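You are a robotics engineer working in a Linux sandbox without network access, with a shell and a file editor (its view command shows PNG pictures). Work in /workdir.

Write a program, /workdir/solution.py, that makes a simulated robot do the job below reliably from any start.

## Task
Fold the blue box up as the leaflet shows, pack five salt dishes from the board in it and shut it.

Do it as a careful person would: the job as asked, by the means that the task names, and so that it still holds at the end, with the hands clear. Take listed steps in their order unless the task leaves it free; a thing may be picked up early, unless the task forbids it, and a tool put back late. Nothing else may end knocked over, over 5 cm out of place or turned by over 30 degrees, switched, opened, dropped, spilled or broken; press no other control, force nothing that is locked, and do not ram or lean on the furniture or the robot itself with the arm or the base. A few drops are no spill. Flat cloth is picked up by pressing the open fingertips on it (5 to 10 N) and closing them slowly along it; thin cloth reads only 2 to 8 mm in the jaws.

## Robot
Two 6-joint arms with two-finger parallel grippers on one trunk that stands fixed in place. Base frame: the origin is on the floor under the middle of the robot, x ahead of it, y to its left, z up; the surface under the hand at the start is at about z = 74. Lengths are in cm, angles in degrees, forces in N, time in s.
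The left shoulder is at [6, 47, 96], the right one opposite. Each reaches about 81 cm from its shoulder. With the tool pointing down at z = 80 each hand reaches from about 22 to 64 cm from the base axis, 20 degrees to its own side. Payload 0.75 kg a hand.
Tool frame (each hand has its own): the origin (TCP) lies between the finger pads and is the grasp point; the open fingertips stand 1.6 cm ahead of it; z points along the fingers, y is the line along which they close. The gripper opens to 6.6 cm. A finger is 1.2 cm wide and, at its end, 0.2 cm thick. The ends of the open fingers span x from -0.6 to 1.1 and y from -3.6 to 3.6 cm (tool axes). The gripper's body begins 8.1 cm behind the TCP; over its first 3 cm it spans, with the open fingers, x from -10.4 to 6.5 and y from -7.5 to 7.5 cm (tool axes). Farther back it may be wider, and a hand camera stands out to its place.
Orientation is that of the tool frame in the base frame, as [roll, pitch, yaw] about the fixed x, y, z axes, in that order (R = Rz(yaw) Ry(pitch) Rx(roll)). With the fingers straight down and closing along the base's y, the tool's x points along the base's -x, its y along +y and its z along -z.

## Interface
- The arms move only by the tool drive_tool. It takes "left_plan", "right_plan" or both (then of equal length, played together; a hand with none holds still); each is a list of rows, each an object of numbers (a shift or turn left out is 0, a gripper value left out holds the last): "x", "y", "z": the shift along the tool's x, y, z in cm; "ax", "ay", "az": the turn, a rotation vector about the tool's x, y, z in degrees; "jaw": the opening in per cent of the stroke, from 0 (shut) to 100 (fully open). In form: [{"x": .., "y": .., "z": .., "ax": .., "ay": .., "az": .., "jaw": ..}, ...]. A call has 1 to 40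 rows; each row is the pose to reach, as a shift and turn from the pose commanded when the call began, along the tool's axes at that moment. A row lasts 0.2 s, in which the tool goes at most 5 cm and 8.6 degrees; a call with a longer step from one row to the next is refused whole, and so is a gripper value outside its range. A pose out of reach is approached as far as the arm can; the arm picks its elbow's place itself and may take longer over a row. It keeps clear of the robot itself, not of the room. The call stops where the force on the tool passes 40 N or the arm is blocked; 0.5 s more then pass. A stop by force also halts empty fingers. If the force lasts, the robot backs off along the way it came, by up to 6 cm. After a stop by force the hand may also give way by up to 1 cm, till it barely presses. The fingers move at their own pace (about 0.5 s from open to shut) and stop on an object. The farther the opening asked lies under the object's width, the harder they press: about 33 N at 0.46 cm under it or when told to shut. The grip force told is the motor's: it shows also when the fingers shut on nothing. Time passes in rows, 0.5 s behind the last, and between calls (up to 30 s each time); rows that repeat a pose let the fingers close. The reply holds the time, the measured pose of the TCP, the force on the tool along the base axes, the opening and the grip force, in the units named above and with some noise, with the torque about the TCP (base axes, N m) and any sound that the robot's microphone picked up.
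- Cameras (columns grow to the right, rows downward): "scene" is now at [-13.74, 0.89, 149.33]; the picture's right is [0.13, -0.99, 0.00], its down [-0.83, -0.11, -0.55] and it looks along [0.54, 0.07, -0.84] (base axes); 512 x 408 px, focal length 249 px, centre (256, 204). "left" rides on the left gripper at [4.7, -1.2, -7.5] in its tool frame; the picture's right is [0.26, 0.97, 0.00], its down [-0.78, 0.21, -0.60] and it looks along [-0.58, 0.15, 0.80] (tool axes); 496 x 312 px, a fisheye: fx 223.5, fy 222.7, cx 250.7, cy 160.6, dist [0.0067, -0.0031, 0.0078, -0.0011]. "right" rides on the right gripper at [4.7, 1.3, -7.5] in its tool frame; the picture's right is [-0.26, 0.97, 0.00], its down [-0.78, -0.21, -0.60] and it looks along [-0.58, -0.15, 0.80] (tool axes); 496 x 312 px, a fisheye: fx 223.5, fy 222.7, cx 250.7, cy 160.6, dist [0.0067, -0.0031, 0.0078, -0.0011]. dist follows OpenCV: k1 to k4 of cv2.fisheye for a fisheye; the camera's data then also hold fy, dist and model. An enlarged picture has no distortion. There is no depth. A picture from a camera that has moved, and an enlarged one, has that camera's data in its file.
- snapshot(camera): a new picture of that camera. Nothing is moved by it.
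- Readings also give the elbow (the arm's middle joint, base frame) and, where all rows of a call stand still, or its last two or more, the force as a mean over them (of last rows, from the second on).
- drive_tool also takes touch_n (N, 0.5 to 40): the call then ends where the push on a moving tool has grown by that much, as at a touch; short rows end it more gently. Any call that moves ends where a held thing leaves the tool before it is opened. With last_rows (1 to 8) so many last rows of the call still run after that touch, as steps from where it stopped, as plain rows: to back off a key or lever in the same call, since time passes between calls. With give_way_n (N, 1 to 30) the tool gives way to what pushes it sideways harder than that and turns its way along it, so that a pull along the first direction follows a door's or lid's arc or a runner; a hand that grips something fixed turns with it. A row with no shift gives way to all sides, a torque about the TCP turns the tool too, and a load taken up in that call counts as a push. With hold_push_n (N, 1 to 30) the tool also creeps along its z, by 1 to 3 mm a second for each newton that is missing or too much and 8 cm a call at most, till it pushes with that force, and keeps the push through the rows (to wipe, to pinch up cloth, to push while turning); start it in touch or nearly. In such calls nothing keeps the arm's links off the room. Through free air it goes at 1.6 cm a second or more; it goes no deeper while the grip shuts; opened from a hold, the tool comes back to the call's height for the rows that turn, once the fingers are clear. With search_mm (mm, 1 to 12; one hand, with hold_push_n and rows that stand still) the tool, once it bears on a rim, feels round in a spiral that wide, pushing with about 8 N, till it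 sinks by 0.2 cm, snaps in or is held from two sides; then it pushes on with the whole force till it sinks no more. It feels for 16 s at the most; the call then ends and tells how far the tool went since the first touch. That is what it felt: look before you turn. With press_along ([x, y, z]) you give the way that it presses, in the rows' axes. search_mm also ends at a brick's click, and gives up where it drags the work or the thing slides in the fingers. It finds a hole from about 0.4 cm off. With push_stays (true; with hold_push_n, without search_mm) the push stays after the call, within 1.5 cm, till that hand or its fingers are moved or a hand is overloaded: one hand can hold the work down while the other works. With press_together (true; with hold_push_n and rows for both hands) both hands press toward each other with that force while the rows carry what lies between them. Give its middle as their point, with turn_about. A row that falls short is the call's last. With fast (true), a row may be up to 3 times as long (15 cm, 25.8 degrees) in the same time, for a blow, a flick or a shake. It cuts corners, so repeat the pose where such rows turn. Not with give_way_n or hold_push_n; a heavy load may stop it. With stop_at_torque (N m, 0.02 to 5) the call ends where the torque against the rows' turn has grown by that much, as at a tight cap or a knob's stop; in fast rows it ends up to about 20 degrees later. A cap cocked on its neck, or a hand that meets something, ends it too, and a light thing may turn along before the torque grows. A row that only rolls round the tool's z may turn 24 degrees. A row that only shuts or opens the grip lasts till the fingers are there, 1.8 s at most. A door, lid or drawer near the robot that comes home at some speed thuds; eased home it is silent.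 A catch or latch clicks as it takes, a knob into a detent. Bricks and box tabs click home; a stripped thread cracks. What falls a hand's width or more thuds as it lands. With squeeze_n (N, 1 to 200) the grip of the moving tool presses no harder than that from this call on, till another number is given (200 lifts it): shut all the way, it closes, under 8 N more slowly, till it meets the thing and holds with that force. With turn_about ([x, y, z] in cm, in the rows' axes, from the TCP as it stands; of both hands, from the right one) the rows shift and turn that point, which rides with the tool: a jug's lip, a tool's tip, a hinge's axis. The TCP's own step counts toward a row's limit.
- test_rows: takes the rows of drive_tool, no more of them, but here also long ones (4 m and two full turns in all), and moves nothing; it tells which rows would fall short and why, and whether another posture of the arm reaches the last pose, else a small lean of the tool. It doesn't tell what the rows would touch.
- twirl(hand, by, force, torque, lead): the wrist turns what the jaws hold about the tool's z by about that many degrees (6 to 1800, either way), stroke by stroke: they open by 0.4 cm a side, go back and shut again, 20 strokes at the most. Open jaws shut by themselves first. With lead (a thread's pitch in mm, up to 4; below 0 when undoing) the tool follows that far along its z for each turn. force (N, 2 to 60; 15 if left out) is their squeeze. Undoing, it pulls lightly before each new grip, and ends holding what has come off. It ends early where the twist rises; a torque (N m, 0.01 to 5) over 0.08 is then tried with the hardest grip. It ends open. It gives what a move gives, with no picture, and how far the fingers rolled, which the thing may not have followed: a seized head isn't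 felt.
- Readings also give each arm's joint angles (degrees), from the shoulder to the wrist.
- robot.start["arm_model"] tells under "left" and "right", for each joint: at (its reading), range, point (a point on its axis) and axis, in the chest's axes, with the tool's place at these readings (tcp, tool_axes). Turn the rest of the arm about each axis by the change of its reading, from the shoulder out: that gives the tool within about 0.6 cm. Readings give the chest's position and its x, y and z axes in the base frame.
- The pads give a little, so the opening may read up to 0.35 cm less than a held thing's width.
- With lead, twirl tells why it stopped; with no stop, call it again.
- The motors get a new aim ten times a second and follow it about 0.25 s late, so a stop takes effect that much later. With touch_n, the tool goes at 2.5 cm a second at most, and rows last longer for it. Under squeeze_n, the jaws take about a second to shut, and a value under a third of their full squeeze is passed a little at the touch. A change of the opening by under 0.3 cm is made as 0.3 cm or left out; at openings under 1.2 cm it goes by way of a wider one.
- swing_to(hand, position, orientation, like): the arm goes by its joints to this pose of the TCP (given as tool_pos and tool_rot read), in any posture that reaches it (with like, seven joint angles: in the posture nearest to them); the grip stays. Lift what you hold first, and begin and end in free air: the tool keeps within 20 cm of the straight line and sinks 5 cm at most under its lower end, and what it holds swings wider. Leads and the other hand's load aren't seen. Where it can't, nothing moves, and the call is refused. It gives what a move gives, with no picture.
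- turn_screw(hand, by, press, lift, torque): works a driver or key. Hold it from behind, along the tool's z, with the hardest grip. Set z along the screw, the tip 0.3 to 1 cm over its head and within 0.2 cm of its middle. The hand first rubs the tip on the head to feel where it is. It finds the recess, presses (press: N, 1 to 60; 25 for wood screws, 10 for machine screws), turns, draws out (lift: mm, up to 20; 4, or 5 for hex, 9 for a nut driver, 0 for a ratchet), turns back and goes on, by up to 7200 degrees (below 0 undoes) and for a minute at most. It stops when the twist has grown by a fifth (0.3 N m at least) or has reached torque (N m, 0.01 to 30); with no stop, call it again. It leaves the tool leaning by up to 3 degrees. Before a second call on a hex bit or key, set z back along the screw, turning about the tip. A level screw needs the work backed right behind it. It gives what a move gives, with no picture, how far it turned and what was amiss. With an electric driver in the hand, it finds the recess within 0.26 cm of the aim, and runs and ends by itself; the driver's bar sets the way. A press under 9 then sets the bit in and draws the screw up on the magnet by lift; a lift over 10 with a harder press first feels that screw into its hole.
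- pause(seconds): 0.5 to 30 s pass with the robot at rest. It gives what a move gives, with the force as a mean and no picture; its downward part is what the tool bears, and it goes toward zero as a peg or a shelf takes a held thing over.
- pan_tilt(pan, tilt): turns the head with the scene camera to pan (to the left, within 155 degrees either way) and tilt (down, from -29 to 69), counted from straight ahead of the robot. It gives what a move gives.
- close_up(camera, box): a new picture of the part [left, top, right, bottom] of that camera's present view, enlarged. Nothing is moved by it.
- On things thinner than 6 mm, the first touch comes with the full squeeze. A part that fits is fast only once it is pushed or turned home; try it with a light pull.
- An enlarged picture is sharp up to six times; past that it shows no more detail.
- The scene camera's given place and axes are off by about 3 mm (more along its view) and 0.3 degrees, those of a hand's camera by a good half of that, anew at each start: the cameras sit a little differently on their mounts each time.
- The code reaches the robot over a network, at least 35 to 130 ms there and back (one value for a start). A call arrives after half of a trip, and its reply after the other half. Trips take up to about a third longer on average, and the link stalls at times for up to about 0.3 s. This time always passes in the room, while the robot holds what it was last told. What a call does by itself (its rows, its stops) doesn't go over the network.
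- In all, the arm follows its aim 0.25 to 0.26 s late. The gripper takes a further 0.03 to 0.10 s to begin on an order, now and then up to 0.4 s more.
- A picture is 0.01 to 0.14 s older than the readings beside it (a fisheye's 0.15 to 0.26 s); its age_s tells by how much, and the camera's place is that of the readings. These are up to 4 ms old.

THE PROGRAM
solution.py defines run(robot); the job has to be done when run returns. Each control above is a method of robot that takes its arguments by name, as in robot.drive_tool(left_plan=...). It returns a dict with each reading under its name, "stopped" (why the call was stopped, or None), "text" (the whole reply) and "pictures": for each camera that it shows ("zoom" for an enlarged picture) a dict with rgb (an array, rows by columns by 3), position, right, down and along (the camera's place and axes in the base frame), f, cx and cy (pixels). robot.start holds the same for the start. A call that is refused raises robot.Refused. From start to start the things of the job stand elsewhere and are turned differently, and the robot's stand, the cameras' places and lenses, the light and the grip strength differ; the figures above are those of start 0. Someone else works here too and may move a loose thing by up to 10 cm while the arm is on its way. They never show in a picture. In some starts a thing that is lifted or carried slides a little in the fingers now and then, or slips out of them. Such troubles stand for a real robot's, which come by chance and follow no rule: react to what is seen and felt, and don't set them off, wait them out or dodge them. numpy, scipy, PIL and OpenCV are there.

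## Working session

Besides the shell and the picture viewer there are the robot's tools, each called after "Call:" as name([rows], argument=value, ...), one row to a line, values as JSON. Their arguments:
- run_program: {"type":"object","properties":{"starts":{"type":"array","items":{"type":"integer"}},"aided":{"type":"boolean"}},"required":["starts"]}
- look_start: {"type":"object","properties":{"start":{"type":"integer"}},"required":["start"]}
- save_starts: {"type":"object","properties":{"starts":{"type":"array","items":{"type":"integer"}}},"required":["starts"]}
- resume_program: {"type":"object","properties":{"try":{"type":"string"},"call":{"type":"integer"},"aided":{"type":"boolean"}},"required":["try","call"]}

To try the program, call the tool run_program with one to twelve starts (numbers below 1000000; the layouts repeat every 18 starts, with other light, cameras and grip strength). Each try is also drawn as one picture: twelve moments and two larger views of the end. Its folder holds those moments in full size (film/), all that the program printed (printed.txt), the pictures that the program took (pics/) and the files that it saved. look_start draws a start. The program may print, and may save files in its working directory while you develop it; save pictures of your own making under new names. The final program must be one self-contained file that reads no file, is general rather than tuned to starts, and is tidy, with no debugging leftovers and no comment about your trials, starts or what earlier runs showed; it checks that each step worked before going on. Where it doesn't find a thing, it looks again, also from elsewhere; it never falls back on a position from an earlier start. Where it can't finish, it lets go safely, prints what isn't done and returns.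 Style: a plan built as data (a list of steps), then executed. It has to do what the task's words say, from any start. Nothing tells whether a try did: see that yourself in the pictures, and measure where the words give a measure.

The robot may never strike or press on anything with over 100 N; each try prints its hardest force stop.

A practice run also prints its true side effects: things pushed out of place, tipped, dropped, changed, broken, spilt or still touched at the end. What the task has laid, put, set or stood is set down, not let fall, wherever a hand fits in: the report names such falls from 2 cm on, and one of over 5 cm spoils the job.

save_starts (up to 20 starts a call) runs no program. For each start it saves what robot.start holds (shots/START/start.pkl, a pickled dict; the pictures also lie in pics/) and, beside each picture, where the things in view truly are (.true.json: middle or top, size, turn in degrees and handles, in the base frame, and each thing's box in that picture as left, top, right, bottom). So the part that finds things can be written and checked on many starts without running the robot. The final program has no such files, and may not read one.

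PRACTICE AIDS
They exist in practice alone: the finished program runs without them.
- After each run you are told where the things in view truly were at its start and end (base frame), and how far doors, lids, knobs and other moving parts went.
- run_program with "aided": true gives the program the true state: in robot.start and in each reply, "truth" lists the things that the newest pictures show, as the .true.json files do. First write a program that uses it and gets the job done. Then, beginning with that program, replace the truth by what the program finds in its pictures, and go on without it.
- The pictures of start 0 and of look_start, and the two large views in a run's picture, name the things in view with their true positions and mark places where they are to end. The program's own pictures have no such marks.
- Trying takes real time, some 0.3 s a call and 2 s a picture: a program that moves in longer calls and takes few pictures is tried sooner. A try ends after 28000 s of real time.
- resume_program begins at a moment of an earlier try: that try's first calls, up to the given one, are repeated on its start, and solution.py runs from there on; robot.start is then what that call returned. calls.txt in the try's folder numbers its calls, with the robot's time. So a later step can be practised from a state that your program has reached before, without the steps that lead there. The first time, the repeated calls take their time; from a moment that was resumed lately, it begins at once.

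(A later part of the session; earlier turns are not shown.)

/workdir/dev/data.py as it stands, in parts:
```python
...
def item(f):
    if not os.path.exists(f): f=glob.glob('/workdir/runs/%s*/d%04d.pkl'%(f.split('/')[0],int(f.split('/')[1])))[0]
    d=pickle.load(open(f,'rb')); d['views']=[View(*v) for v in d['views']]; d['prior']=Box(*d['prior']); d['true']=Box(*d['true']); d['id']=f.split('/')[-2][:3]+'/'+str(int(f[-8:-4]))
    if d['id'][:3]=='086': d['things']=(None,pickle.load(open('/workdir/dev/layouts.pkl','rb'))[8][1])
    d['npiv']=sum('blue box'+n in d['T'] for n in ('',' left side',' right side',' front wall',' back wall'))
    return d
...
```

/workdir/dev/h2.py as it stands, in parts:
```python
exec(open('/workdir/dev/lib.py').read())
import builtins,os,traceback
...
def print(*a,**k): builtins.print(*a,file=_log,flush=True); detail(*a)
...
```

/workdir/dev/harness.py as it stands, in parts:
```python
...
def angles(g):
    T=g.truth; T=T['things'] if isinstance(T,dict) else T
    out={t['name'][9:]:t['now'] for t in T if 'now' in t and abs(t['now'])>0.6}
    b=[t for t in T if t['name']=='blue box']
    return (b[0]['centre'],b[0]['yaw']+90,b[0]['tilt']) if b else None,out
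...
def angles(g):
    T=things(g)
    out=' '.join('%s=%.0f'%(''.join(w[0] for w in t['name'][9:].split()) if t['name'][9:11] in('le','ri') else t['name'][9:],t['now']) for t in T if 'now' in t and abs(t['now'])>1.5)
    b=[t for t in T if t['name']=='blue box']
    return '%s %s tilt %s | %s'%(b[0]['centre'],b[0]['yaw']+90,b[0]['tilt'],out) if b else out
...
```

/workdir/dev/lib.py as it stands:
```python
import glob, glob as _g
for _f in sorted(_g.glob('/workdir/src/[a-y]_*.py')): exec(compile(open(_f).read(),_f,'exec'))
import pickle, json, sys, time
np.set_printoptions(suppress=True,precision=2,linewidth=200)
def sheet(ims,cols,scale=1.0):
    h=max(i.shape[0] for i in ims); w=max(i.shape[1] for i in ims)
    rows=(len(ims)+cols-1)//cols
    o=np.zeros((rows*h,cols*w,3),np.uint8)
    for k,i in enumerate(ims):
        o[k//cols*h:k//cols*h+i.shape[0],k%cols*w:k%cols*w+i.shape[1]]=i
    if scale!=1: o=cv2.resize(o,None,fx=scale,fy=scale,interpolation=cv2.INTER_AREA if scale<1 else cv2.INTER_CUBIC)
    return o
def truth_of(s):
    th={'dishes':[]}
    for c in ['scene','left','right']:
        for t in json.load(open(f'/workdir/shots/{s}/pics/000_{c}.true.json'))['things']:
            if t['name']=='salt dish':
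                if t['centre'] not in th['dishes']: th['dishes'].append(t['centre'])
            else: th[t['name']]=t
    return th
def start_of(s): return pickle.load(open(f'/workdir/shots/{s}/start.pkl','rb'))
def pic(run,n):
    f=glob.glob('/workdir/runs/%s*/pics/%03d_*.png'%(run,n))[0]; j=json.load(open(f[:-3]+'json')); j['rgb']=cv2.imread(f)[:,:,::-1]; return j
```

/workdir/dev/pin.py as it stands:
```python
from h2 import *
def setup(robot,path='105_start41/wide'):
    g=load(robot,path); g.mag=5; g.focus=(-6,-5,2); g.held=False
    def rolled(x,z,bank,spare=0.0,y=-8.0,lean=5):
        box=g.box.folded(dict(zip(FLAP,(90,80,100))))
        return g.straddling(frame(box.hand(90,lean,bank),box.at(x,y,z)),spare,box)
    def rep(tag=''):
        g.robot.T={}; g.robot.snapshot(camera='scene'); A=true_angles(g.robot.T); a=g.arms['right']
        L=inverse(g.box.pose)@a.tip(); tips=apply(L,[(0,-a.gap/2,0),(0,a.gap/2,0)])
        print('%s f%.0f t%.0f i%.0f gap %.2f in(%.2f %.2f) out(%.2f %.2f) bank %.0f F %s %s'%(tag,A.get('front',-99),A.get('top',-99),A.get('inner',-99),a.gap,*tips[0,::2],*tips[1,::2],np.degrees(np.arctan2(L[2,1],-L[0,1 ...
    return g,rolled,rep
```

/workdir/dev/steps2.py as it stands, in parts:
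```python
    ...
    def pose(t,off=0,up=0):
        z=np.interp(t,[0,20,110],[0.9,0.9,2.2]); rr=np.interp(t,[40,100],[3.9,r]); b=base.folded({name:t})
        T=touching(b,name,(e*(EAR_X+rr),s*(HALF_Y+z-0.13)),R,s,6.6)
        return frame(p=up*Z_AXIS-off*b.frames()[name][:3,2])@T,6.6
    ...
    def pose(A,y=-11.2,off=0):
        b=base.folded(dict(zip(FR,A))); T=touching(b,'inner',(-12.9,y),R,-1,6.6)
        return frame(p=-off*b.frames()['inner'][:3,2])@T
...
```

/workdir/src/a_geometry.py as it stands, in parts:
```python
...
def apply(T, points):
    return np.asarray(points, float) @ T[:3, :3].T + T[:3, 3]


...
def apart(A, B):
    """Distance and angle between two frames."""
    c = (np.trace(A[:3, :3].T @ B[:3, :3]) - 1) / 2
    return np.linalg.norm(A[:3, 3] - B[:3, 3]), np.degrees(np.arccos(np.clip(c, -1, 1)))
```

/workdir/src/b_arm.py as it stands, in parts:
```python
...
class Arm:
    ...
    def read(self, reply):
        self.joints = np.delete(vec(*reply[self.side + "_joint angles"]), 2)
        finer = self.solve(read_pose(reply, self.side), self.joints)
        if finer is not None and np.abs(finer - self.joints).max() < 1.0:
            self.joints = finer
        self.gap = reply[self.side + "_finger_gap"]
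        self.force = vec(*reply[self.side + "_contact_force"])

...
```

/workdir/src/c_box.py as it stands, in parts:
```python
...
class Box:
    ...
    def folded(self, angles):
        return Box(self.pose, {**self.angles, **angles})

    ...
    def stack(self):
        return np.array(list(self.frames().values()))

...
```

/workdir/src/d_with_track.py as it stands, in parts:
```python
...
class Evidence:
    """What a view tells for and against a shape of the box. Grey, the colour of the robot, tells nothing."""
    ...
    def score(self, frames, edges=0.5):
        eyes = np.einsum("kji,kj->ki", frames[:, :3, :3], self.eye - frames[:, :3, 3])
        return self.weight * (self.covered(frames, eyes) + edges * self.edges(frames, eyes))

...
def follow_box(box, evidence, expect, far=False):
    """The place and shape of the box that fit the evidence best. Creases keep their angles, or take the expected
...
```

Call:
resume_program(try="105_start41", call=327, aided=true)

```text
start 41: the program ran to its end; ended at 730 s after 9 calls; force stops 0; side effects: gift box is still touched; gift box front is still touched; gift box inner is still touched; gift box back is still touched; picture: runs/108_start41/film.png
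truly, at the start (base frame, cm): blue box middle [34.4, -12.7, 74.1], turned -69.0 degrees; salt dish middle [37.8, 14.0, 76.4], turned -90.0 degrees; blue box inside top [34.6, -12.6, 74.3], turned -69.0 degrees; salt dish middle [41.8, 21.5, 76.4], turned -90.0 degrees; salt dish middle [49.8, 21.5, 76.4], turned -90.0 degrees; salt dish middle [45.8, 13.9, 76.4], turned -90.0 degrees; salt dish middle [33.8, 21.6, 76.4], turned -90.0 degrees; board middle [41.8, 17.7, 74.6], turned -90.0 degrees; blue box back wall middle [42.0, -9.7, 74.1], turned to -0.0 degrees (shut 90.0, open 0.0); blue box front wall middle [26.9, -15.7, 74.1], turned to -0.0 degrees (shut 90.0, open 0.0); blue box left side middle [28.9, 1.4, 74.1], turned to 0.0 degrees (shut 90.0, open 0.0); blue box wall top middle [24.7, -16.5, 74.1], turned to -0.0 degrees (shut 90.0, open 0.0); blue box left back ear middle [36.4, 4.3, 74.1], turned to 0.0 degrees (shut 90.0, open 0.0); blue box inner wall middle [22.7, -17.3, 74.1], turned to 0.0 degrees (shut 90.0, open 0.0); blue box lid middle [49.1, -7.0, 74.1], turned to -0.0 degrees (shut 90.0, open 0.0); blue box left front ear middle [21.2, -1.7, 74.1], turned to 0.0 degrees (shut 90.0, open 0.0)
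truly, at the end (base frame, cm): blue box middle [35.3, -13.9, 74.1], turned -82.0 degrees; salt dish middle [37.8, 14.0, 76.4], turned -90.0 degrees; blue box inside top [35.4, -13.9, 74.3], turned -82.0 degrees; salt dish middle [41.8, 21.5, 76.4], turned -90.0 degrees; salt dish middle [49.8, 21.5, 76.4], turned -90.0 degrees; salt dish middle [45.8, 13.9, 76.4], turned -90.0 degrees; salt dish middle [33.8, 21.6, 76.4], turned -90.0 degrees; blue box right front ear middle [31.1, -25.3, 76.0], turned to 91.9 degrees (shut 90.0, open 0.0); blue box left back ear middle [39.7, -2.3, 76.0], turned to 84.7 degrees (shut 90.0, open 0.0); blue box right side middle [37.1, -26.9, 76.1], turned to 91.8 degrees (shut 90.0, open 0.0); blue box back wall middle [43.3, -12.8, 74.1], turned to 0.1 degrees (shut 90.0, open 0.0); blue box inner wall middle [30.6, -14.5, 76.3], turned to 68.8 degrees (shut 90.0, open 0.0); blue box wall top middle [29.6, -14.7, 78.1], turned to 88.5 degrees (shut 90.0, open 0.0); blue box front wall middle [29.2, -14.7, 76.1], turned to 90.7 degrees (shut 90.0, open 0.0); blue box left side middle [33.4, -0.9, 76.1], turned to 90.9 degrees (shut 90.0, open 0.0); blue box right back ear middle [42.6, -23.8, 76.0], turned to 89.4 degrees (shut 90.0, open 0.0)
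truly, parts that move: blue box back wall turns from 90 (shut) to 0 (open) degrees: -0 at the start, -0 to 0.2 on the way, 0.1 at the end; blue box front wall turns from 90 (shut) to 0 (open) degrees: -0 at the start, -0 to 90.8 on the way, 90.7 at the end; blue box left side turns from 90 (shut) to 0 (open) degrees: 0 at the start, 0 to 91.2 on the way, 90.9 at the end; blue box wall top turns from 90 (shut) to 0 (open) degrees: -0 at the start, -0 to 98.7 on the way, 88.5 at the end; blue box left back ear turns from 90 (shut) to 0 (open) degrees: 0 at the start, 0 to 84.7 on the way, 84.7 at the end; blue box inner wall turns from 90 (shut) to 0 (open) degrees: 0 at the start, 0 to 68.8 on the way, 68.8 at the end; blue box lid turns from 90 (shut) to 0 (open) degrees: -0 at the start, -0.1 to -0 on the way, -0.1 at the end; blue box left front ear turns from 90 (shut) to 0 (open) degrees: 0 at the start, 0 to 0 on the way, 0 at the end
```

```bash
cd /workdir; cat runs/108*/log.txt
```

```text
start f90 t99 i50 gap 3.73 in(-3.65 0.99) out(-7.01 2.60) bank 26 F [-9. -4.  9.] 
3.8812375670162096 2.4596616778513702
low f90 t99 i51 gap 3.74 in(-3.58 0.84) out(-7.01 2.34) bank 24 F [16.  5. -1.] 
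0.38 f91 t94 i61 gap 3.17 in(-4.11 0.94) out(-6.91 2.43) bank 28 F [-10.  -8.  19.] 
0.78 f91 t90 i66 gap 3.23 in(-4.19 0.96) out(-6.92 2.68) bank 32 F [-5. -6. 16.] 
0.74 f91 t89 i69 gap 3.16 in(-4.26 1.00) out(-6.94 2.68) bank 32 F [19.  1. 22.] 
```

```bash
cd /workdir; cat > solution.py <<'EOF'
import sys; sys.path.insert(0,'/workdir/dev')
from pin import *
def run(robot):
    g,rolled,rep=setup(robot); arm=g.arms['right']; g.heard=''
    rep('start')
    wide=rolled(-3.7,0.4,20,0.4)
    g.go('right',[wide._replace(force=-4*Z_AXIS)],speed=2,mode=PRESSING); rep('low')
    for x,z,bank in ((-4.1,.5,22),(-4.35,.55,28),(-4.55,.6,33),(-4.75,.65,37),(-4.95,.7,40),(-5.15,.75,42),(-5.35,.8,44),(-5.5,.85,45),(-5.5,.85,45)):
        g.go('right',[rolled(x,z,bank)._replace(gap=0.0,force=-3*Z_AXIS)],speed=3,mode=PRESSING,dwell=4); rep('%.2f'%x)
EOF
```

```text
(no output)
```

Call:
resume_program(try="105_start41", call=327, aided=true)

```text
start 41: the program ran to its end; ended at 739 s after 21 calls; force stops 0; side effects: gift box is still touched; gift box front is still touched; gift box roll is still touched; gift box inner is still touched; gift box back is still touched; picture: runs/109_start41/film.png
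truly, at the start (base frame, cm): blue box middle [34.4, -12.7, 74.1], turned -69.0 degrees; salt dish middle [37.8, 14.0, 76.4], turned -90.0 degrees; blue box inside top [34.6, -12.6, 74.3], turned -69.0 degrees; salt dish middle [41.8, 21.5, 76.4], turned -90.0 degrees; salt dish middle [49.8, 21.5, 76.4], turned -90.0 degrees; salt dish middle [45.8, 13.9, 76.4], turned -90.0 degrees; salt dish middle [33.8, 21.6, 76.4], turned -90.0 degrees; board middle [41.8, 17.7, 74.6], turned -90.0 degrees; blue box back wall middle [42.0, -9.7, 74.1], turned to -0.0 degrees (shut 90.0, open 0.0); blue box front wall middle [26.9, -15.7, 74.1], turned to -0.0 degrees (shut 90.0, open 0.0); blue box left side middle [28.9, 1.4, 74.1], turned to 0.0 degrees (shut 90.0, open 0.0); blue box wall top middle [24.7, -16.5, 74.1], turned to -0.0 degrees (shut 90.0, open 0.0); blue box left back ear middle [36.4, 4.3, 74.1], turned to 0.0 degrees (shut 90.0, open 0.0); blue box inner wall middle [22.7, -17.3, 74.1], turned to 0.0 degrees (shut 90.0, open 0.0); blue box lid middle [49.1, -7.0, 74.1], turned to -0.0 degrees (shut 90.0, open 0.0); blue box left front ear middle [21.2, -1.7, 74.1], turned to 0.0 degrees (shut 90.0, open 0.0)
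truly, at the end (base frame, cm): blue box middle [35.2, -13.9, 74.1], turned -82.0 degrees; salt dish middle [37.8, 14.0, 76.4], turned -90.0 degrees; blue box inside top [35.4, -13.8, 74.3], turned -82.0 degrees; salt dish middle [41.8, 21.5, 76.4], turned -90.0 degrees; salt dish middle [45.8, 13.9, 76.4], turned -90.0 degrees; salt dish middle [33.8, 21.6, 76.4], turned -90.0 degrees; blue box right front ear middle [31.0, -25.2, 76.0], turned to 90.9 degrees (shut 90.0, open 0.0); blue box left back ear middle [39.7, -2.2, 76.0], turned to 84.7 degrees (shut 90.0, open 0.0); blue box right side middle [37.0, -26.8, 76.1], turned to 91.6 degrees (shut 90.0, open 0.0); blue box back wall middle [43.3, -12.7, 74.1], turned to 0.1 degrees (shut 90.0, open 0.0); blue box inner wall middle [29.9, -14.6, 76.4], turned to 109.6 degrees (shut 90.0, open 0.0); blue box wall top middle [29.5, -14.7, 78.2], turned to 68.5 degrees (shut 90.0, open 0.0); blue box front wall middle [29.2, -14.7, 76.1], turned to 90.7 degrees (shut 90.0, open 0.0); blue box left side middle [33.4, -0.9, 76.1], turned to 90.8 degrees (shut 90.0, open 0.0); blue box right back ear middle [42.6, -23.8, 76.0], turned to 87.7 degrees (shut 90.0, open 0.0); blue box lid middle [50.8, -11.7, 74.2], turned to -0.1 degrees (shut 90.0, open 0.0)
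truly, parts that move: blue box back wall turns from 90 (shut) to 0 (open) degrees: -0 at the start, -0 to 0.2 on the way, 0.1 at the end; blue box front wall turns from 90 (shut) to 0 (open) degrees: -0 at the start, -0 to 90.8 on the way, 90.7 at the end; blue box left side turns from 90 (shut) to 0 (open) degrees: 0 at the start, 0 to 91.2 on the way, 90.8 at the end; blue box wall top turns from 90 (shut) to 0 (open) degrees: -0 at the start, -0 to 98.7 on the way, 68.5 at the end; blue box left back ear turns from 90 (shut) to 0 (open) degrees: 0 at the start, 0 to 84.7 on the way, 84.7 at the end; blue box inner wall turns from 90 (shut) to 0 (open) degrees: 0 at the start, 0 to 109.6 on the way, 109.6 at the end; blue box lid turns from 90 (shut) to 0 (open) degrees: -0 at the start, -0.1 to -0 on the way, -0.1 at the end; blue box left front ear turns from 90 (shut) to 0 (open) degrees: 0 at the start, 0 to 0 on the way, 0 at the end
```

```bash
cd /workdir; cat runs/109*/log.txt
```

```text
start f90 t99 i50 gap 3.73 in(-3.65 0.99) out(-7.01 2.60) bank 26 F [-9. -4.  9.] 
low f90 t98 i53 gap 3.72 in(-3.65 0.67) out(-7.15 1.91) bank 19 F [15.  6. -0.] 
-4.10 f91 t96 i58 gap 3.16 in(-3.98 0.69) out(-6.92 1.84) bank 21 F [-14.  -9.  21.] 
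-4.35 f91 t94 i60 gap 3.36 in(-4.00 0.68) out(-6.99 2.21) bank 27 F [-12.  -9.  19.] 
-4.55 f91 t90 i67 gap 3.42 in(-4.14 0.71) out(-7.04 2.53) bank 32 F [-9. -7. 19.] 
-4.75 f91 t82 i80 gap 3.29 in(-4.42 0.74) out(-7.07 2.70) bank 36 F [-10.  -7.  20.] 
-4.95 f91 t74 i93 gap 3.04 in(-4.78 0.80) out(-7.12 2.73) bank 40 F [-12.  -8.  21.] 
-5.15 f91 t71 i98 gap 2.98 in(-4.95 0.78) out(-7.18 2.75) bank 41 F [-7. -7. 20.] 
-5.35 f91 t68 i105 gap 2.77 in(-5.24 0.88) out(-7.24 2.79) bank 44 F [-9. -8. 20.] 
-5.50 f91 t68 i110 gap 2.53 in(-5.47 1.04) out(-7.26 2.82) bank 45 F [-10.  -8.  21.] 
-5.50 f91 t68 i110 gap 2.52 in(-5.47 1.04) out(-7.25 2.81) bank 45 F [-1. -5. 23.] 
```

```bash
cd /workdir; cat src/d_with_track.py src/e_watch.py; cat dev/pics.py; ls runs/102_start46/d03[3-9]*
```

```text
# ---------------------------------------------------------------- following the box

def rim_samples(spacing=0.55):
    """Points along the panels' edges, each crease once: panel, point, direction, and whether it is on the crease."""
    rows = []
    for k, (name, (parent, point, axis, outline)) in enumerate(PANELS.items()):
        corners = np.array(outline, float)
        for a, b in zip(corners, np.roll(corners, -1, 0)):
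            count = int(np.linalg.norm(b - a) / spacing)
            for p in (a + (b - a) * (i + 0.5) / count for i in range(count)):
                beside = p + 0.1 * np.array([(1, 0), (-1, 0), (0, 1), (0, -1)])
                joined = [other for other in PANELS if other != name and on_panel(other, beside).any()]
                if not joined or parent in joined:
                    rows.append([k, *p, CARD / 2, *unit(b - a), 0, bool(joined)])
    rows = np.array(rows)
    return rows[:, 0].astype(int), rows[:, 1:4], rows[:, 4:7], rows[:, 7] > 0


def face_corners():
    """The panels' outlines in short pieces, since a fisheye bends them: panel and point."""
    rows = []
    for k, (_, _, _, outline) in enumerate(PANELS.values()):
        corners = np.array(outline, float)
        for a, b in zip(corners, np.roll(corners, -1, 0)):
            rows += [[k, *p, 0] for p in np.linspace(a, b, int(np.linalg.norm(b - a) / 2.5) + 1, endpoint=False)]
    return np.array(rows)[:, 0].astype(int), np.array(rows)[:, 1:]


RIM_PANEL, RIM_POINT, RIM_ALONG, RIM_CREASE = rim_samples()
FACE_PANEL, FACE_POINT = face_corners()
FACE_STARTS = np.flatnonzero(np.diff(FACE_PANEL)) + 1


class Evidence:
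    """What a view tells for and against a shape of the box. Grey, the colour of the robot, tells nothing."""

    def __init__(self, view, middle, leaflet):
        self.view, self.eye, self.weight = view, view.pose[:3, 3], 1.0 if view.dist is None else 0.4
        scale = min(view.focal[0] / np.linalg.norm(middle - self.eye), 16.0)
        hue, light = [cv2.GaussianBlur(layer, (0, 0), 0.7) for layer in (view.hue, view.colour.max(2))]
        card = cv2.morphologyEx(np.clip((hue - 0.11) / 0.1, 0, 1), cv2.MORPH_CLOSE, disc(3))
        printed = cv2.fillPoly(np.zeros(hue.shape, np.float32), [np.int32(view.project(leaflet))], 1)
        plain = np.maximum(np.clip((-0.07 - hue) / 0.05, 0, 1) * np.clip((light - 65) / 30, 0, 1), printed * (light > 170))
        self.area = np.float32(card * (1 - printed) - plain * (1 - card)) / scale ** 2
        self.within = cv2.erode(card, disc(2)) * (1 - printed)
        smooth = cv2.GaussianBlur(np.log(view.colour + 20), (0, 0), 0.6)
        down, right = [slope * self.within[..., None] for slope in np.gradient(smooth, axis=(0, 1))]
        self.grain = cv2.GaussianBlur(np.dstack([(a * b).mean(2) for a, b in ((down, down), (right, right), (down, right))]),
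                                      (0, 0), 1.2)

    def covered(self, frames, eyes):
        """The card that the panels cover less the table that they cover, in square cm."""
        corners = place(frames, FACE_PANEL, FACE_POINT + np.outer(eyes[FACE_PANEL, 2] > 0, CARD * Z_AXIS))
        mask = np.zeros(self.area.shape, np.uint8)
        for outline in np.split(np.int32(16 * np.clip(self.view.project(corners), -3e3, 3e3) - 8), FACE_STARTS):
            cv2.fillPoly(mask, [outline], 1, shift=4)
        return cv2.mean(self.area, mask)[0] * cv2.countNonZero(mask)

    def edges(self, frames, eyes):
        """How well the panels' unhidden edges agree with the lines within the card."""
        points = place(frames, RIM_PANEL, RIM_POINT)
        pixels = self.view.project(points)
        keep = np.flatnonzero(self.view.holds(pixels))
        keep = keep[self.within[pixels[keep, 1].astype(int), pixels[keep, 0].astype(int)] > 0.5]
        sights = (points[keep] - self.eye) @ frames[:, :3, :3]
        share = (CARD / 2 - eyes[:, 2:]) / np.where(sights[..., 2] == 0, 1e-9, sights[..., 2])
        cell = np.clip((eyes[:, None, :2] + share[..., None] * sights[..., :2] + (17, 19)) * GRID, 0,
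                       np.array(PANEL_MASKS.shape[1:]) - 1).astype(int)
        before = (share > 0) & ((1 - share) * np.linalg.norm(sights[0], axis=1) > 0.4)
        keep = keep[~(before & PANEL_MASKS[np.arange(len(frames))[:, None], cell[..., 0], cell[..., 1]]).any(0)]
        if not len(keep):
            return 0.0
        ahead = place(frames, RIM_PANEL[keep], RIM_POINT[keep] + 0.1 * RIM_ALONG[keep])
        u, v = unit(self.view.project(ahead) - pixels[keep]).T
        grain = cv2.remap(self.grain, np.float32(pixels[keep] - 0.5)[None], None, cv2.INTER_LINEAR)[0]
        across = np.sqrt(np.maximum(grain[:, 0] * u * u + grain[:, 1] * v * v - 2 * grain[:, 2] * u * v, 0))
        return (across / (across + 0.08) - np.where(RIM_CREASE[keep], 0.15, 0.3)).sum()

    def score(self, frames, edges=0.5):
        eyes = np.einsum("kji,kj->ki", frames[:, :3, :3], self.eye - frames[:, :3, 3])
        return self.weight * (self.covered(frames, eyes) + edges * self.edges(frames, eyes))

    def misfit(self, box):
        """The area in which the picture and the box's outline disagree."""
        return np.maximum(self.area, 0).sum() - self.score(box.stack(), 0) / self.weight


CREASE_RANGES = {"side": (-5, 115), "ear": (-70, 115), "front": (-5, 100), "top": (-10, 110), "inner": (-10, 115),
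                 "back": (-5, 100), "lid": (-10, 105), "wing": (-20, 115), "tuck": (-25, 115)}
CHAINS = (("front", "top"), ("top", "inner"), ("back", "lid"), ("lid", "tuck"))


def follow_box(box, evidence, expect, far=False):
    """The place and shape of the box that fit the evidence best. Creases keep their angles, or take the expected
    ones, unless the pictures speak against it. A state is the shift in x and y, the turn, and the angles."""
    old, new = [vec(0, 0, 0, *[each.angles[name] for name in CREASES]) for each in (box, box.folded(expect))]
    loose = np.array([bool(expect)] * 3 + [name in expect for name in CREASES])
    low, high = np.array([(-15, 15), (-15, 15), (-60, 60)] + [CREASE_RANGES[name.split()[-1]] for name in CREASES]).T
    ways = np.diag([1, 1, 4] + [10] * len(CREASES))
    placing, folding, worked = ways[:3], ways[3:], ways[3:][loose[3:]]
    pairs = [folding[CREASES.index(a)] - share * folding[CREASES.index(b)] for a, b in CHAINS for share in (1, 2)]

    def shape(x):
        return Box(box.pose @ frame(rot_z(x[2]), (*x[:2], 0)), zip(CREASES, x[3:]))

    def rated(x):
        frames, change = shape(x).stack(), np.minimum(np.abs(x - new), np.abs(x - old)) / ways.diagonal()
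        doubt = np.where(loose, 0.25 * np.log1p((change / 1.2) ** 2), 0.8 * np.log1p((change / 0.3) ** 2))
        return sum(each.score(frames) for each in evidence) - doubt.sum(), tuple(x)

    def attempt(best, moves):
        return max([best] + [rated(x) for x in best[1] + moves if np.all((x >= low) & (x <= high))])

    def scan(best, ways, reach, step):
        for way in ways:
            best = attempt(best, np.outer(np.arange(-reach, reach + step / 2, step), way))
        return best

    def climb(best, ways, sizes):
        for size in sizes:
            was = -np.inf
            while best[0] > was + 0.05:
                was = best[0]
                for way in ways:
                    best = attempt(best, np.outer((-size, size), way))
        return best

    best = max(rated(new), rated(old))
    if far:
        best = attempt(best, np.array(list(product(*[np.arange(-12, 13, 3)] * 2, (-6, -3, 0, 3, 6)))) @ placing)
    starts = {best, climb(best, placing, (2.4, 0.8, 0.3))}
    best = max(climb(scan(start, worked, 15, 0.35), [*folding, *placing], (0.3,)) for start in starts)
    if expect or far:
        best = scan(climb(best, [*worked, *placing], (0.15,)), [*folding, *pairs], 10 if far else 3.6, 0.4)
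    best = climb(climb(best, [*ways, *pairs], (0.15,)), [*placing, *worked], (0.06,))
    return shape(vec(*best[1]))
# ---------------------------------------------------------------- looking

class Watcher(Rig):
    """The arms with what the cameras tell of the table."""

    def __init__(self, robot):
        super().__init__(robot)
        self.table, self.box, self.board, self.leaflet = 74.0, None, None, None
        self.loose, self.packed = [], []        # dishes on the table or the board, and dishes in the box's axes
        self.clutter, self.pushed = np.zeros((0, 3)), np.zeros(3)       # what lies about; how far the board was moved
        self.things = np.zeros((1, 3))          # points of all that the hands and the box must keep off
        self.scene_error = np.zeros(6)
        self.scene = self.scene_view(robot.start["pictures"]["scene"])

    def note(self, *what):
        pass

    def check(self, side):
        pass

    def scene_view(self, picture):
        return View(picture, camera_frame(picture) @ nudge(self.scene_error))

    def overview(self):
        self.scene = self.scene_view(self.robot.snapshot(camera="scene")["pictures"]["scene"])
        return self.scene

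    def zoom(self, points, margin=3.0):
        """An enlarged picture from the scene camera that holds these points."""
        pixels, size = self.scene.project(points), vec(*self.scene.rgb.shape[1::-1])
        border = margin * self.scene.focal[0] / np.linalg.norm(np.mean(points, 0) - self.scene.pose[:3, 3])
        half = size / 2 * np.clip(((np.ptp(pixels, axis=0) + 2 * border) / size).max(), 1 / 6, 1)
        middle = np.clip((pixels.min(0) + pixels.max(0)) / 2, half, size - half)
        part = [int(v) for v in np.r_[middle - half, middle + half]]
        return self.scene_view(self.robot.close_up(camera="scene", box=part)["pictures"]["zoom"])

    def hand_view(self, side):
        self.wait(0.5)
        arm = self.arms[side]
        return View(self.robot.snapshot(camera=side)["pictures"][side], arm.eye(arm.joints))

    def take_stock(self, without=None, board=True):
        dishes = [dish for dish in self.loose if dish is not without] + [self.box.at(*dish) for dish in self.packed]
        movable = [apply(self.board, BOARD_POINTS)] + [dish + DISH_POINTS for dish in dishes]
        self.things = np.concatenate([self.clutter, apply(self.leaflet, LEAFLET_POINTS)] + movable * board)

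    def dishes_in(self, view):
        """The dishes that a view shows, each on the level of what it stands on."""
        eye, dishes = view.pose[:3, 3], find_dishes(view, self.board[2, 3])
        for k, dish in enumerate(dishes):
            if np.any(np.abs(apply(inverse(self.board), dish)[:2]) > BOARD_SIZE[:2] / 2):
                sight = dish + 0.72 * DISH_HEIGHT * Z_AXIS - eye
                dishes[k] = dish + sight * (self.table + CARD - dish[2]) / sight[2]
        return dishes

    def count_dishes(self):
        """See which dishes are in the box and where the others stand."""
        around = np.r_[apply(self.board, BOARD_POINTS), self.box.at(0, HALF_Y, 0)[None], self.box.at(0, -HALF_Y, 0)[None]]
        for margin in (9, 20):
            dishes = self.dishes_in(self.zoom(around, margin))
            if len(dishes) == DISH_COUNT:
                break
        local = [apply(inverse(self.box.pose), dish) for dish in dishes]
        inside = [abs(x) < HALF_X and abs(y) < HALF_Y for x, y, _ in local]
        self.packed = [dish for dish, packed in zip(local, inside) if packed]
        self.loose = [dish for dish, packed in zip(dishes, inside) if not packed]
        self.take_stock()

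    def track_box(self, views, expect, far):
        """Fit the box to some views; tells by how much the first of them disagrees with it."""
        evidence = [Evidence(view, self.box.pose[:3, 3], apply(self.leaflet, LEAFLET_OUTLINE)) for view in views]
        self.box = follow_box(self.box, evidence, expect, far)
        return evidence[0].misfit(self.box)

    def look(self, expect=None):
        """See where the box lies and how it is folded; `expect` are the angles that the last step should have left."""
        far, expect = False, expect or {}
        for allowed in (14, 14, 25, 40, 40):
            before, card = self.box.pose, np.r_[self.box.points()[0], self.box.folded(expect).points()[0]]
            near = [side for side, arm in self.arms.items() if expect and cdist(card, [arm.tip()[:3, 3]]).min() < 14]
            views = [self.zoom(card, 14 if far else 3)] + [self.hand_view(side) for side in near]
            agrees = self.track_box(views, expect, far) < allowed
            if agrees and not far and apart(before, self.box.pose)[0] < 2.5:
                return
            far = not agrees and not far
        raise Trouble("the box is not seen as it should be")
exec(open('/workdir/dev/data.py').read())
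ims=[]
for a in sys.argv[1:]:
    r,ns=a.split(':')
    for n in ns.split(','):
        d=item('/workdir/runs/%s/d%04d.pkl'%(r,int(n))); im=cv2.resize(np.ascontiguousarray(d['views'][0].rgb[:,:,::-1]),(420,335)); cv2.putText(im,r[4:]+' '+n,(5,18),0,0.6,(0,0,255),2); ims.append(im)
cv2.imwrite('/workdir/v/a.png',sheet(ims,3))
runs/102_start46/d0333.pkl
runs/102_start46/d0336.pkl
runs/102_start46/d0341.pkl
runs/102_start46/d0345.pkl
runs/102_start46/d0352.pkl
runs/102_start46/d0354.pkl
runs/102_start46/d0359.pkl
runs/102_start46/d0373.pkl
runs/102_start46/d0376.pkl
runs/102_start46/d0384.pkl
runs/102_start46/d0387.pkl
runs/102_start46/d0395.pkl
runs/102_start46/d0398.pkl
```

```bash
cd /workdir; python3 dev/pics.py 102_start46:333,341,345,359,373,376; cat dev/data.py; cat dev/ev.py
```

```text
exec(open('/workdir/dev/lib.py').read())
import os
def short(n): return ''.join(w[0] for w in n.split()) if ' ' in n else n
def items(*runs): return [f for r in runs for f in sorted(glob.glob('/workdir/runs/%s*/d[0-9]*.pkl'%r))]
def item(f):
    if not os.path.exists(f): f=glob.glob('/workdir/runs/%s*/d%04d.pkl'%(f.split('/')[0],int(f.split('/')[1])))[0]
    d=pickle.load(open(f,'rb')); d['views']=[View(*v) for v in d['views']]; d['prior']=Box(*d['prior']); d['true']=Box(*d['true']); d['id']=f.split('/')[-2][:3]+'/'+str(int(f[-8:-4]))
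    if d['id'][:3]=='086': d['things']=(None,pickle.load(open('/workdir/dev/layouts.pkl','rb'))[8][1])
    d['npiv']=sum('blue box'+n in d['T'] for n in ('',' left side',' right side',' front wall',' back wall'))
    return d
def draw(v,boxes,scale=1,text=''):
    im=cv2.resize(np.ascontiguousarray(v.rgb[:,:,::-1]),None,fx=scale,fy=scale,interpolation=cv2.INTER_CUBIC)
    for b,c in zip(boxes,[(0,0,255),(0,255,0)]):
        for u in visible_edges(b,v)[2]: cv2.circle(im,tuple((u*scale).astype(int)),1,c,-1) if scale>1 else im.__setitem__((int(u[1]),int(u[0])),c)
    cv2.putText(im,text,(5,15),0,0.5,(0,0,255),1); return im
exec(open('/workdir/dev/data.py').read())
opt=dict(a.split('=') for a in sys.argv[1:] if '=' in a); runs=[a for a in sys.argv[1:] if '=' not in a]
for k,v in opt.items():
    if k.isupper(): globals()[k]=eval(v)
def evid(d,nv=9): return [Evidence(v,d['prior'].pose[:3,3],apply(d['things'][1],LEAFLET_OUTLINE)) for v in d['views'][:nv]]
def one(f):
    d=item(f); t=time.process_time(); prior=d['prior']; ex=d['expect'] or {}
    if opt.get('only') and not ex: return
    rng=np.random.default_rng(int(d['id'][4:]))
    if 'jump' in opt: prior=Box(prior.pose@frame(rot_z(rng.normal()*5),(*(unit(rng.normal(size=2))*float(opt['jump'])),0)),prior.angles)
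    if 'noise' in opt: prior=prior.folded({n:a+rng.normal()*float(opt['noise']) for n,a in prior.angles.items() if abs(a)>3}); ex={n:a+rng.normal()*4*float(opt['noise']) for n,a in ex.items()}
    if 'fail' in opt:
        st=[x for x in PLAN if x.name==d['step']][0]
        if ex or all(abs(prior.angles[n]-a)<8 for n,a in st.expect.items()): return
        ex=st.expect
    E=evid(d,int(opt.get('nv',9 if ex else 1))); b=follow_box(prior,E,ex); mf=E[0].misfit(b)
    if mf>14: print('far',d['id'],round(mf)); b=follow_box(b,E,ex,True)
    if apart(b.pose,prior.pose)[0]>2.5: b=follow_box(b,E,ex)
    pass; T=d['true']; e=inverse(T.pose)@b.pose
    return d['id'],np.r_[e[:2,3],rotvec(e[:3,:3])[2]]*(d['npiv']>2),{n:(b.angles[n],T.angles[n]) for n in d['known']},time.process_time()-t,list(ex),mf
if __name__=='__main__':
    import multiprocessing as mp
    F=[f for r in runs for f in (items(r) if '/' not in r else [r])]
    with mp.Pool(2) as p: R=[r for r in p.map(one,F,1) if r]
    P=np.array([r[1] for r in R]); print(len(R),'pose mean',P.mean(0),'sd',P.std(0),'max',np.abs(P).max(0),'cpu %.2f'%np.mean([r[3] for r in R]),'misfit',np.percentile([r[5] for r in R],[50,90,100]).round())
    print(' '.join('%s %.1f'%(short(n),np.sqrt(np.mean([(r[2][n][0]-r[2][n][1])**2 for r in R if n in r[2]] or [0]))) for n in CREASES))
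    lim=float(opt.get('lim',4)); out=[]
    for i,p,A,_,ex,_ in R:
        t=['%s%s %.0f/%.0f'%(short(n),'*'*(n in ex),*v) for n,v in A.items() if abs(v[0]-v[1])>lim]+(['pose %s'%p] if np.abs(p*(1,1,0.22)).max()>0.06*lim else [])
        if t: out.append(i+' '+' '.join(t))
    print(len(out),'; '.join(out)[:3000])
```

View /workdir/v/a.png

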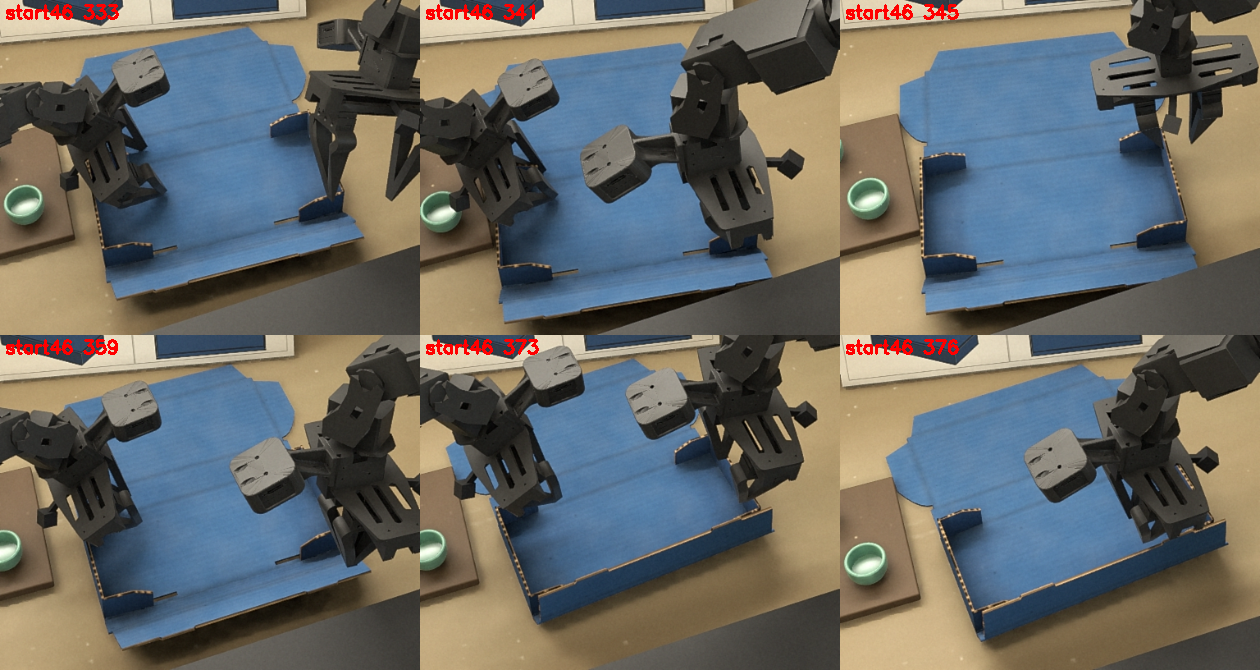

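```bash
cd /workdir; cat > /tmp/a.py <<'EOF'
exec(open('/workdir/dev/data.py').read())
for f in ('102_start46/373','102_start46/376','102_start52/352','102_start41/349','102_start42/'+[x for x in sorted(os.listdir('/workdir/runs/102_start42')) if x[0]=='d' and x[1:5].isdigit() and int(x[1:5])>315][0][1:5]):
    d=item(f); E=[Evidence(v,d['prior'].pose[:3,3],apply(d['things'][1],LEAFLET_OUTLINE)) for v in d['views']]
    T=d['true']; print(f,len(E),[round(T.angles[n]) for n in FLAP])
    for ex in (dict(front=90,top=82,inner=98),dict(front=52,top=48,inner=20)):
        b=follow_box(d['prior'].folded(ex),E,ex); print('  ',[round(b.angles[n]) for n in FLAP],[round(e.score(b.stack()),1) for e in E],np.round(apart(b.pose,T.pose),2))
    print('   true',[round(e.score(T.stack()),1) for e in E])
EOF
python3 /tmp/a.py
```

```text
102_start46/373 3 [52, 40, 2]
   [87, 109, 101] [np.float64(501.6), np.float64(194.9), np.float64(170.9)] [0.34 0.41]
   [48, 39, 2] [np.float64(499.9), np.float64(218.3), np.float64(171.3)] [0.35 0.17]
   true [np.float64(497.5), np.float64(218.1), np.float64(167.4)]
102_start46/376 1 [52, 40, 2]
   [87, 108, 95] [np.float64(504.6)] [0.34 0.19]
   [53, 46, -9] [np.float64(501.2)] [0.19 0.05]
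   true [np.float64(499.0)]
102_start52/352 3 [52, 56, 41]
   [49, 88, 7] [np.float64(479.4), np.float64(169.2), np.float64(175.0)] [0.16 0.2 ]
   [49, 85, 13] [np.float64(479.5), np.float64(169.2), np.float64(175.0)] [0.16 0.2 ]
   true [np.float64(477.1), np.float64(168.7), np.float64(175.1)]
102_start41/349 3 [90, 56, 38]
   [50, 77, 19] [np.float64(513.5), np.float64(179.5), np.float64(173.1)] [0.03 0.02]
   [50, 72, 24] [np.float64(513.5), np.float64(179.5), np.float64(173.3)] [0.03 0.02]
   true [np.float64(471.9), np.float64(177.7), np.float64(140.5)]
102_start42/0325 3 [89, 81, 98]
   [90, 72, 99] [np.float64(488.2), np.float64(171.5), np.float64(145.2)] [0.08 0.11]
   [91, 60, 110] [np.float64(487.8), np.float64(171.5), np.float64(145.5)] [0.08 0.11]
   true [np.float64(487.0), np.float64(171.2), np.float64(144.1)]
```

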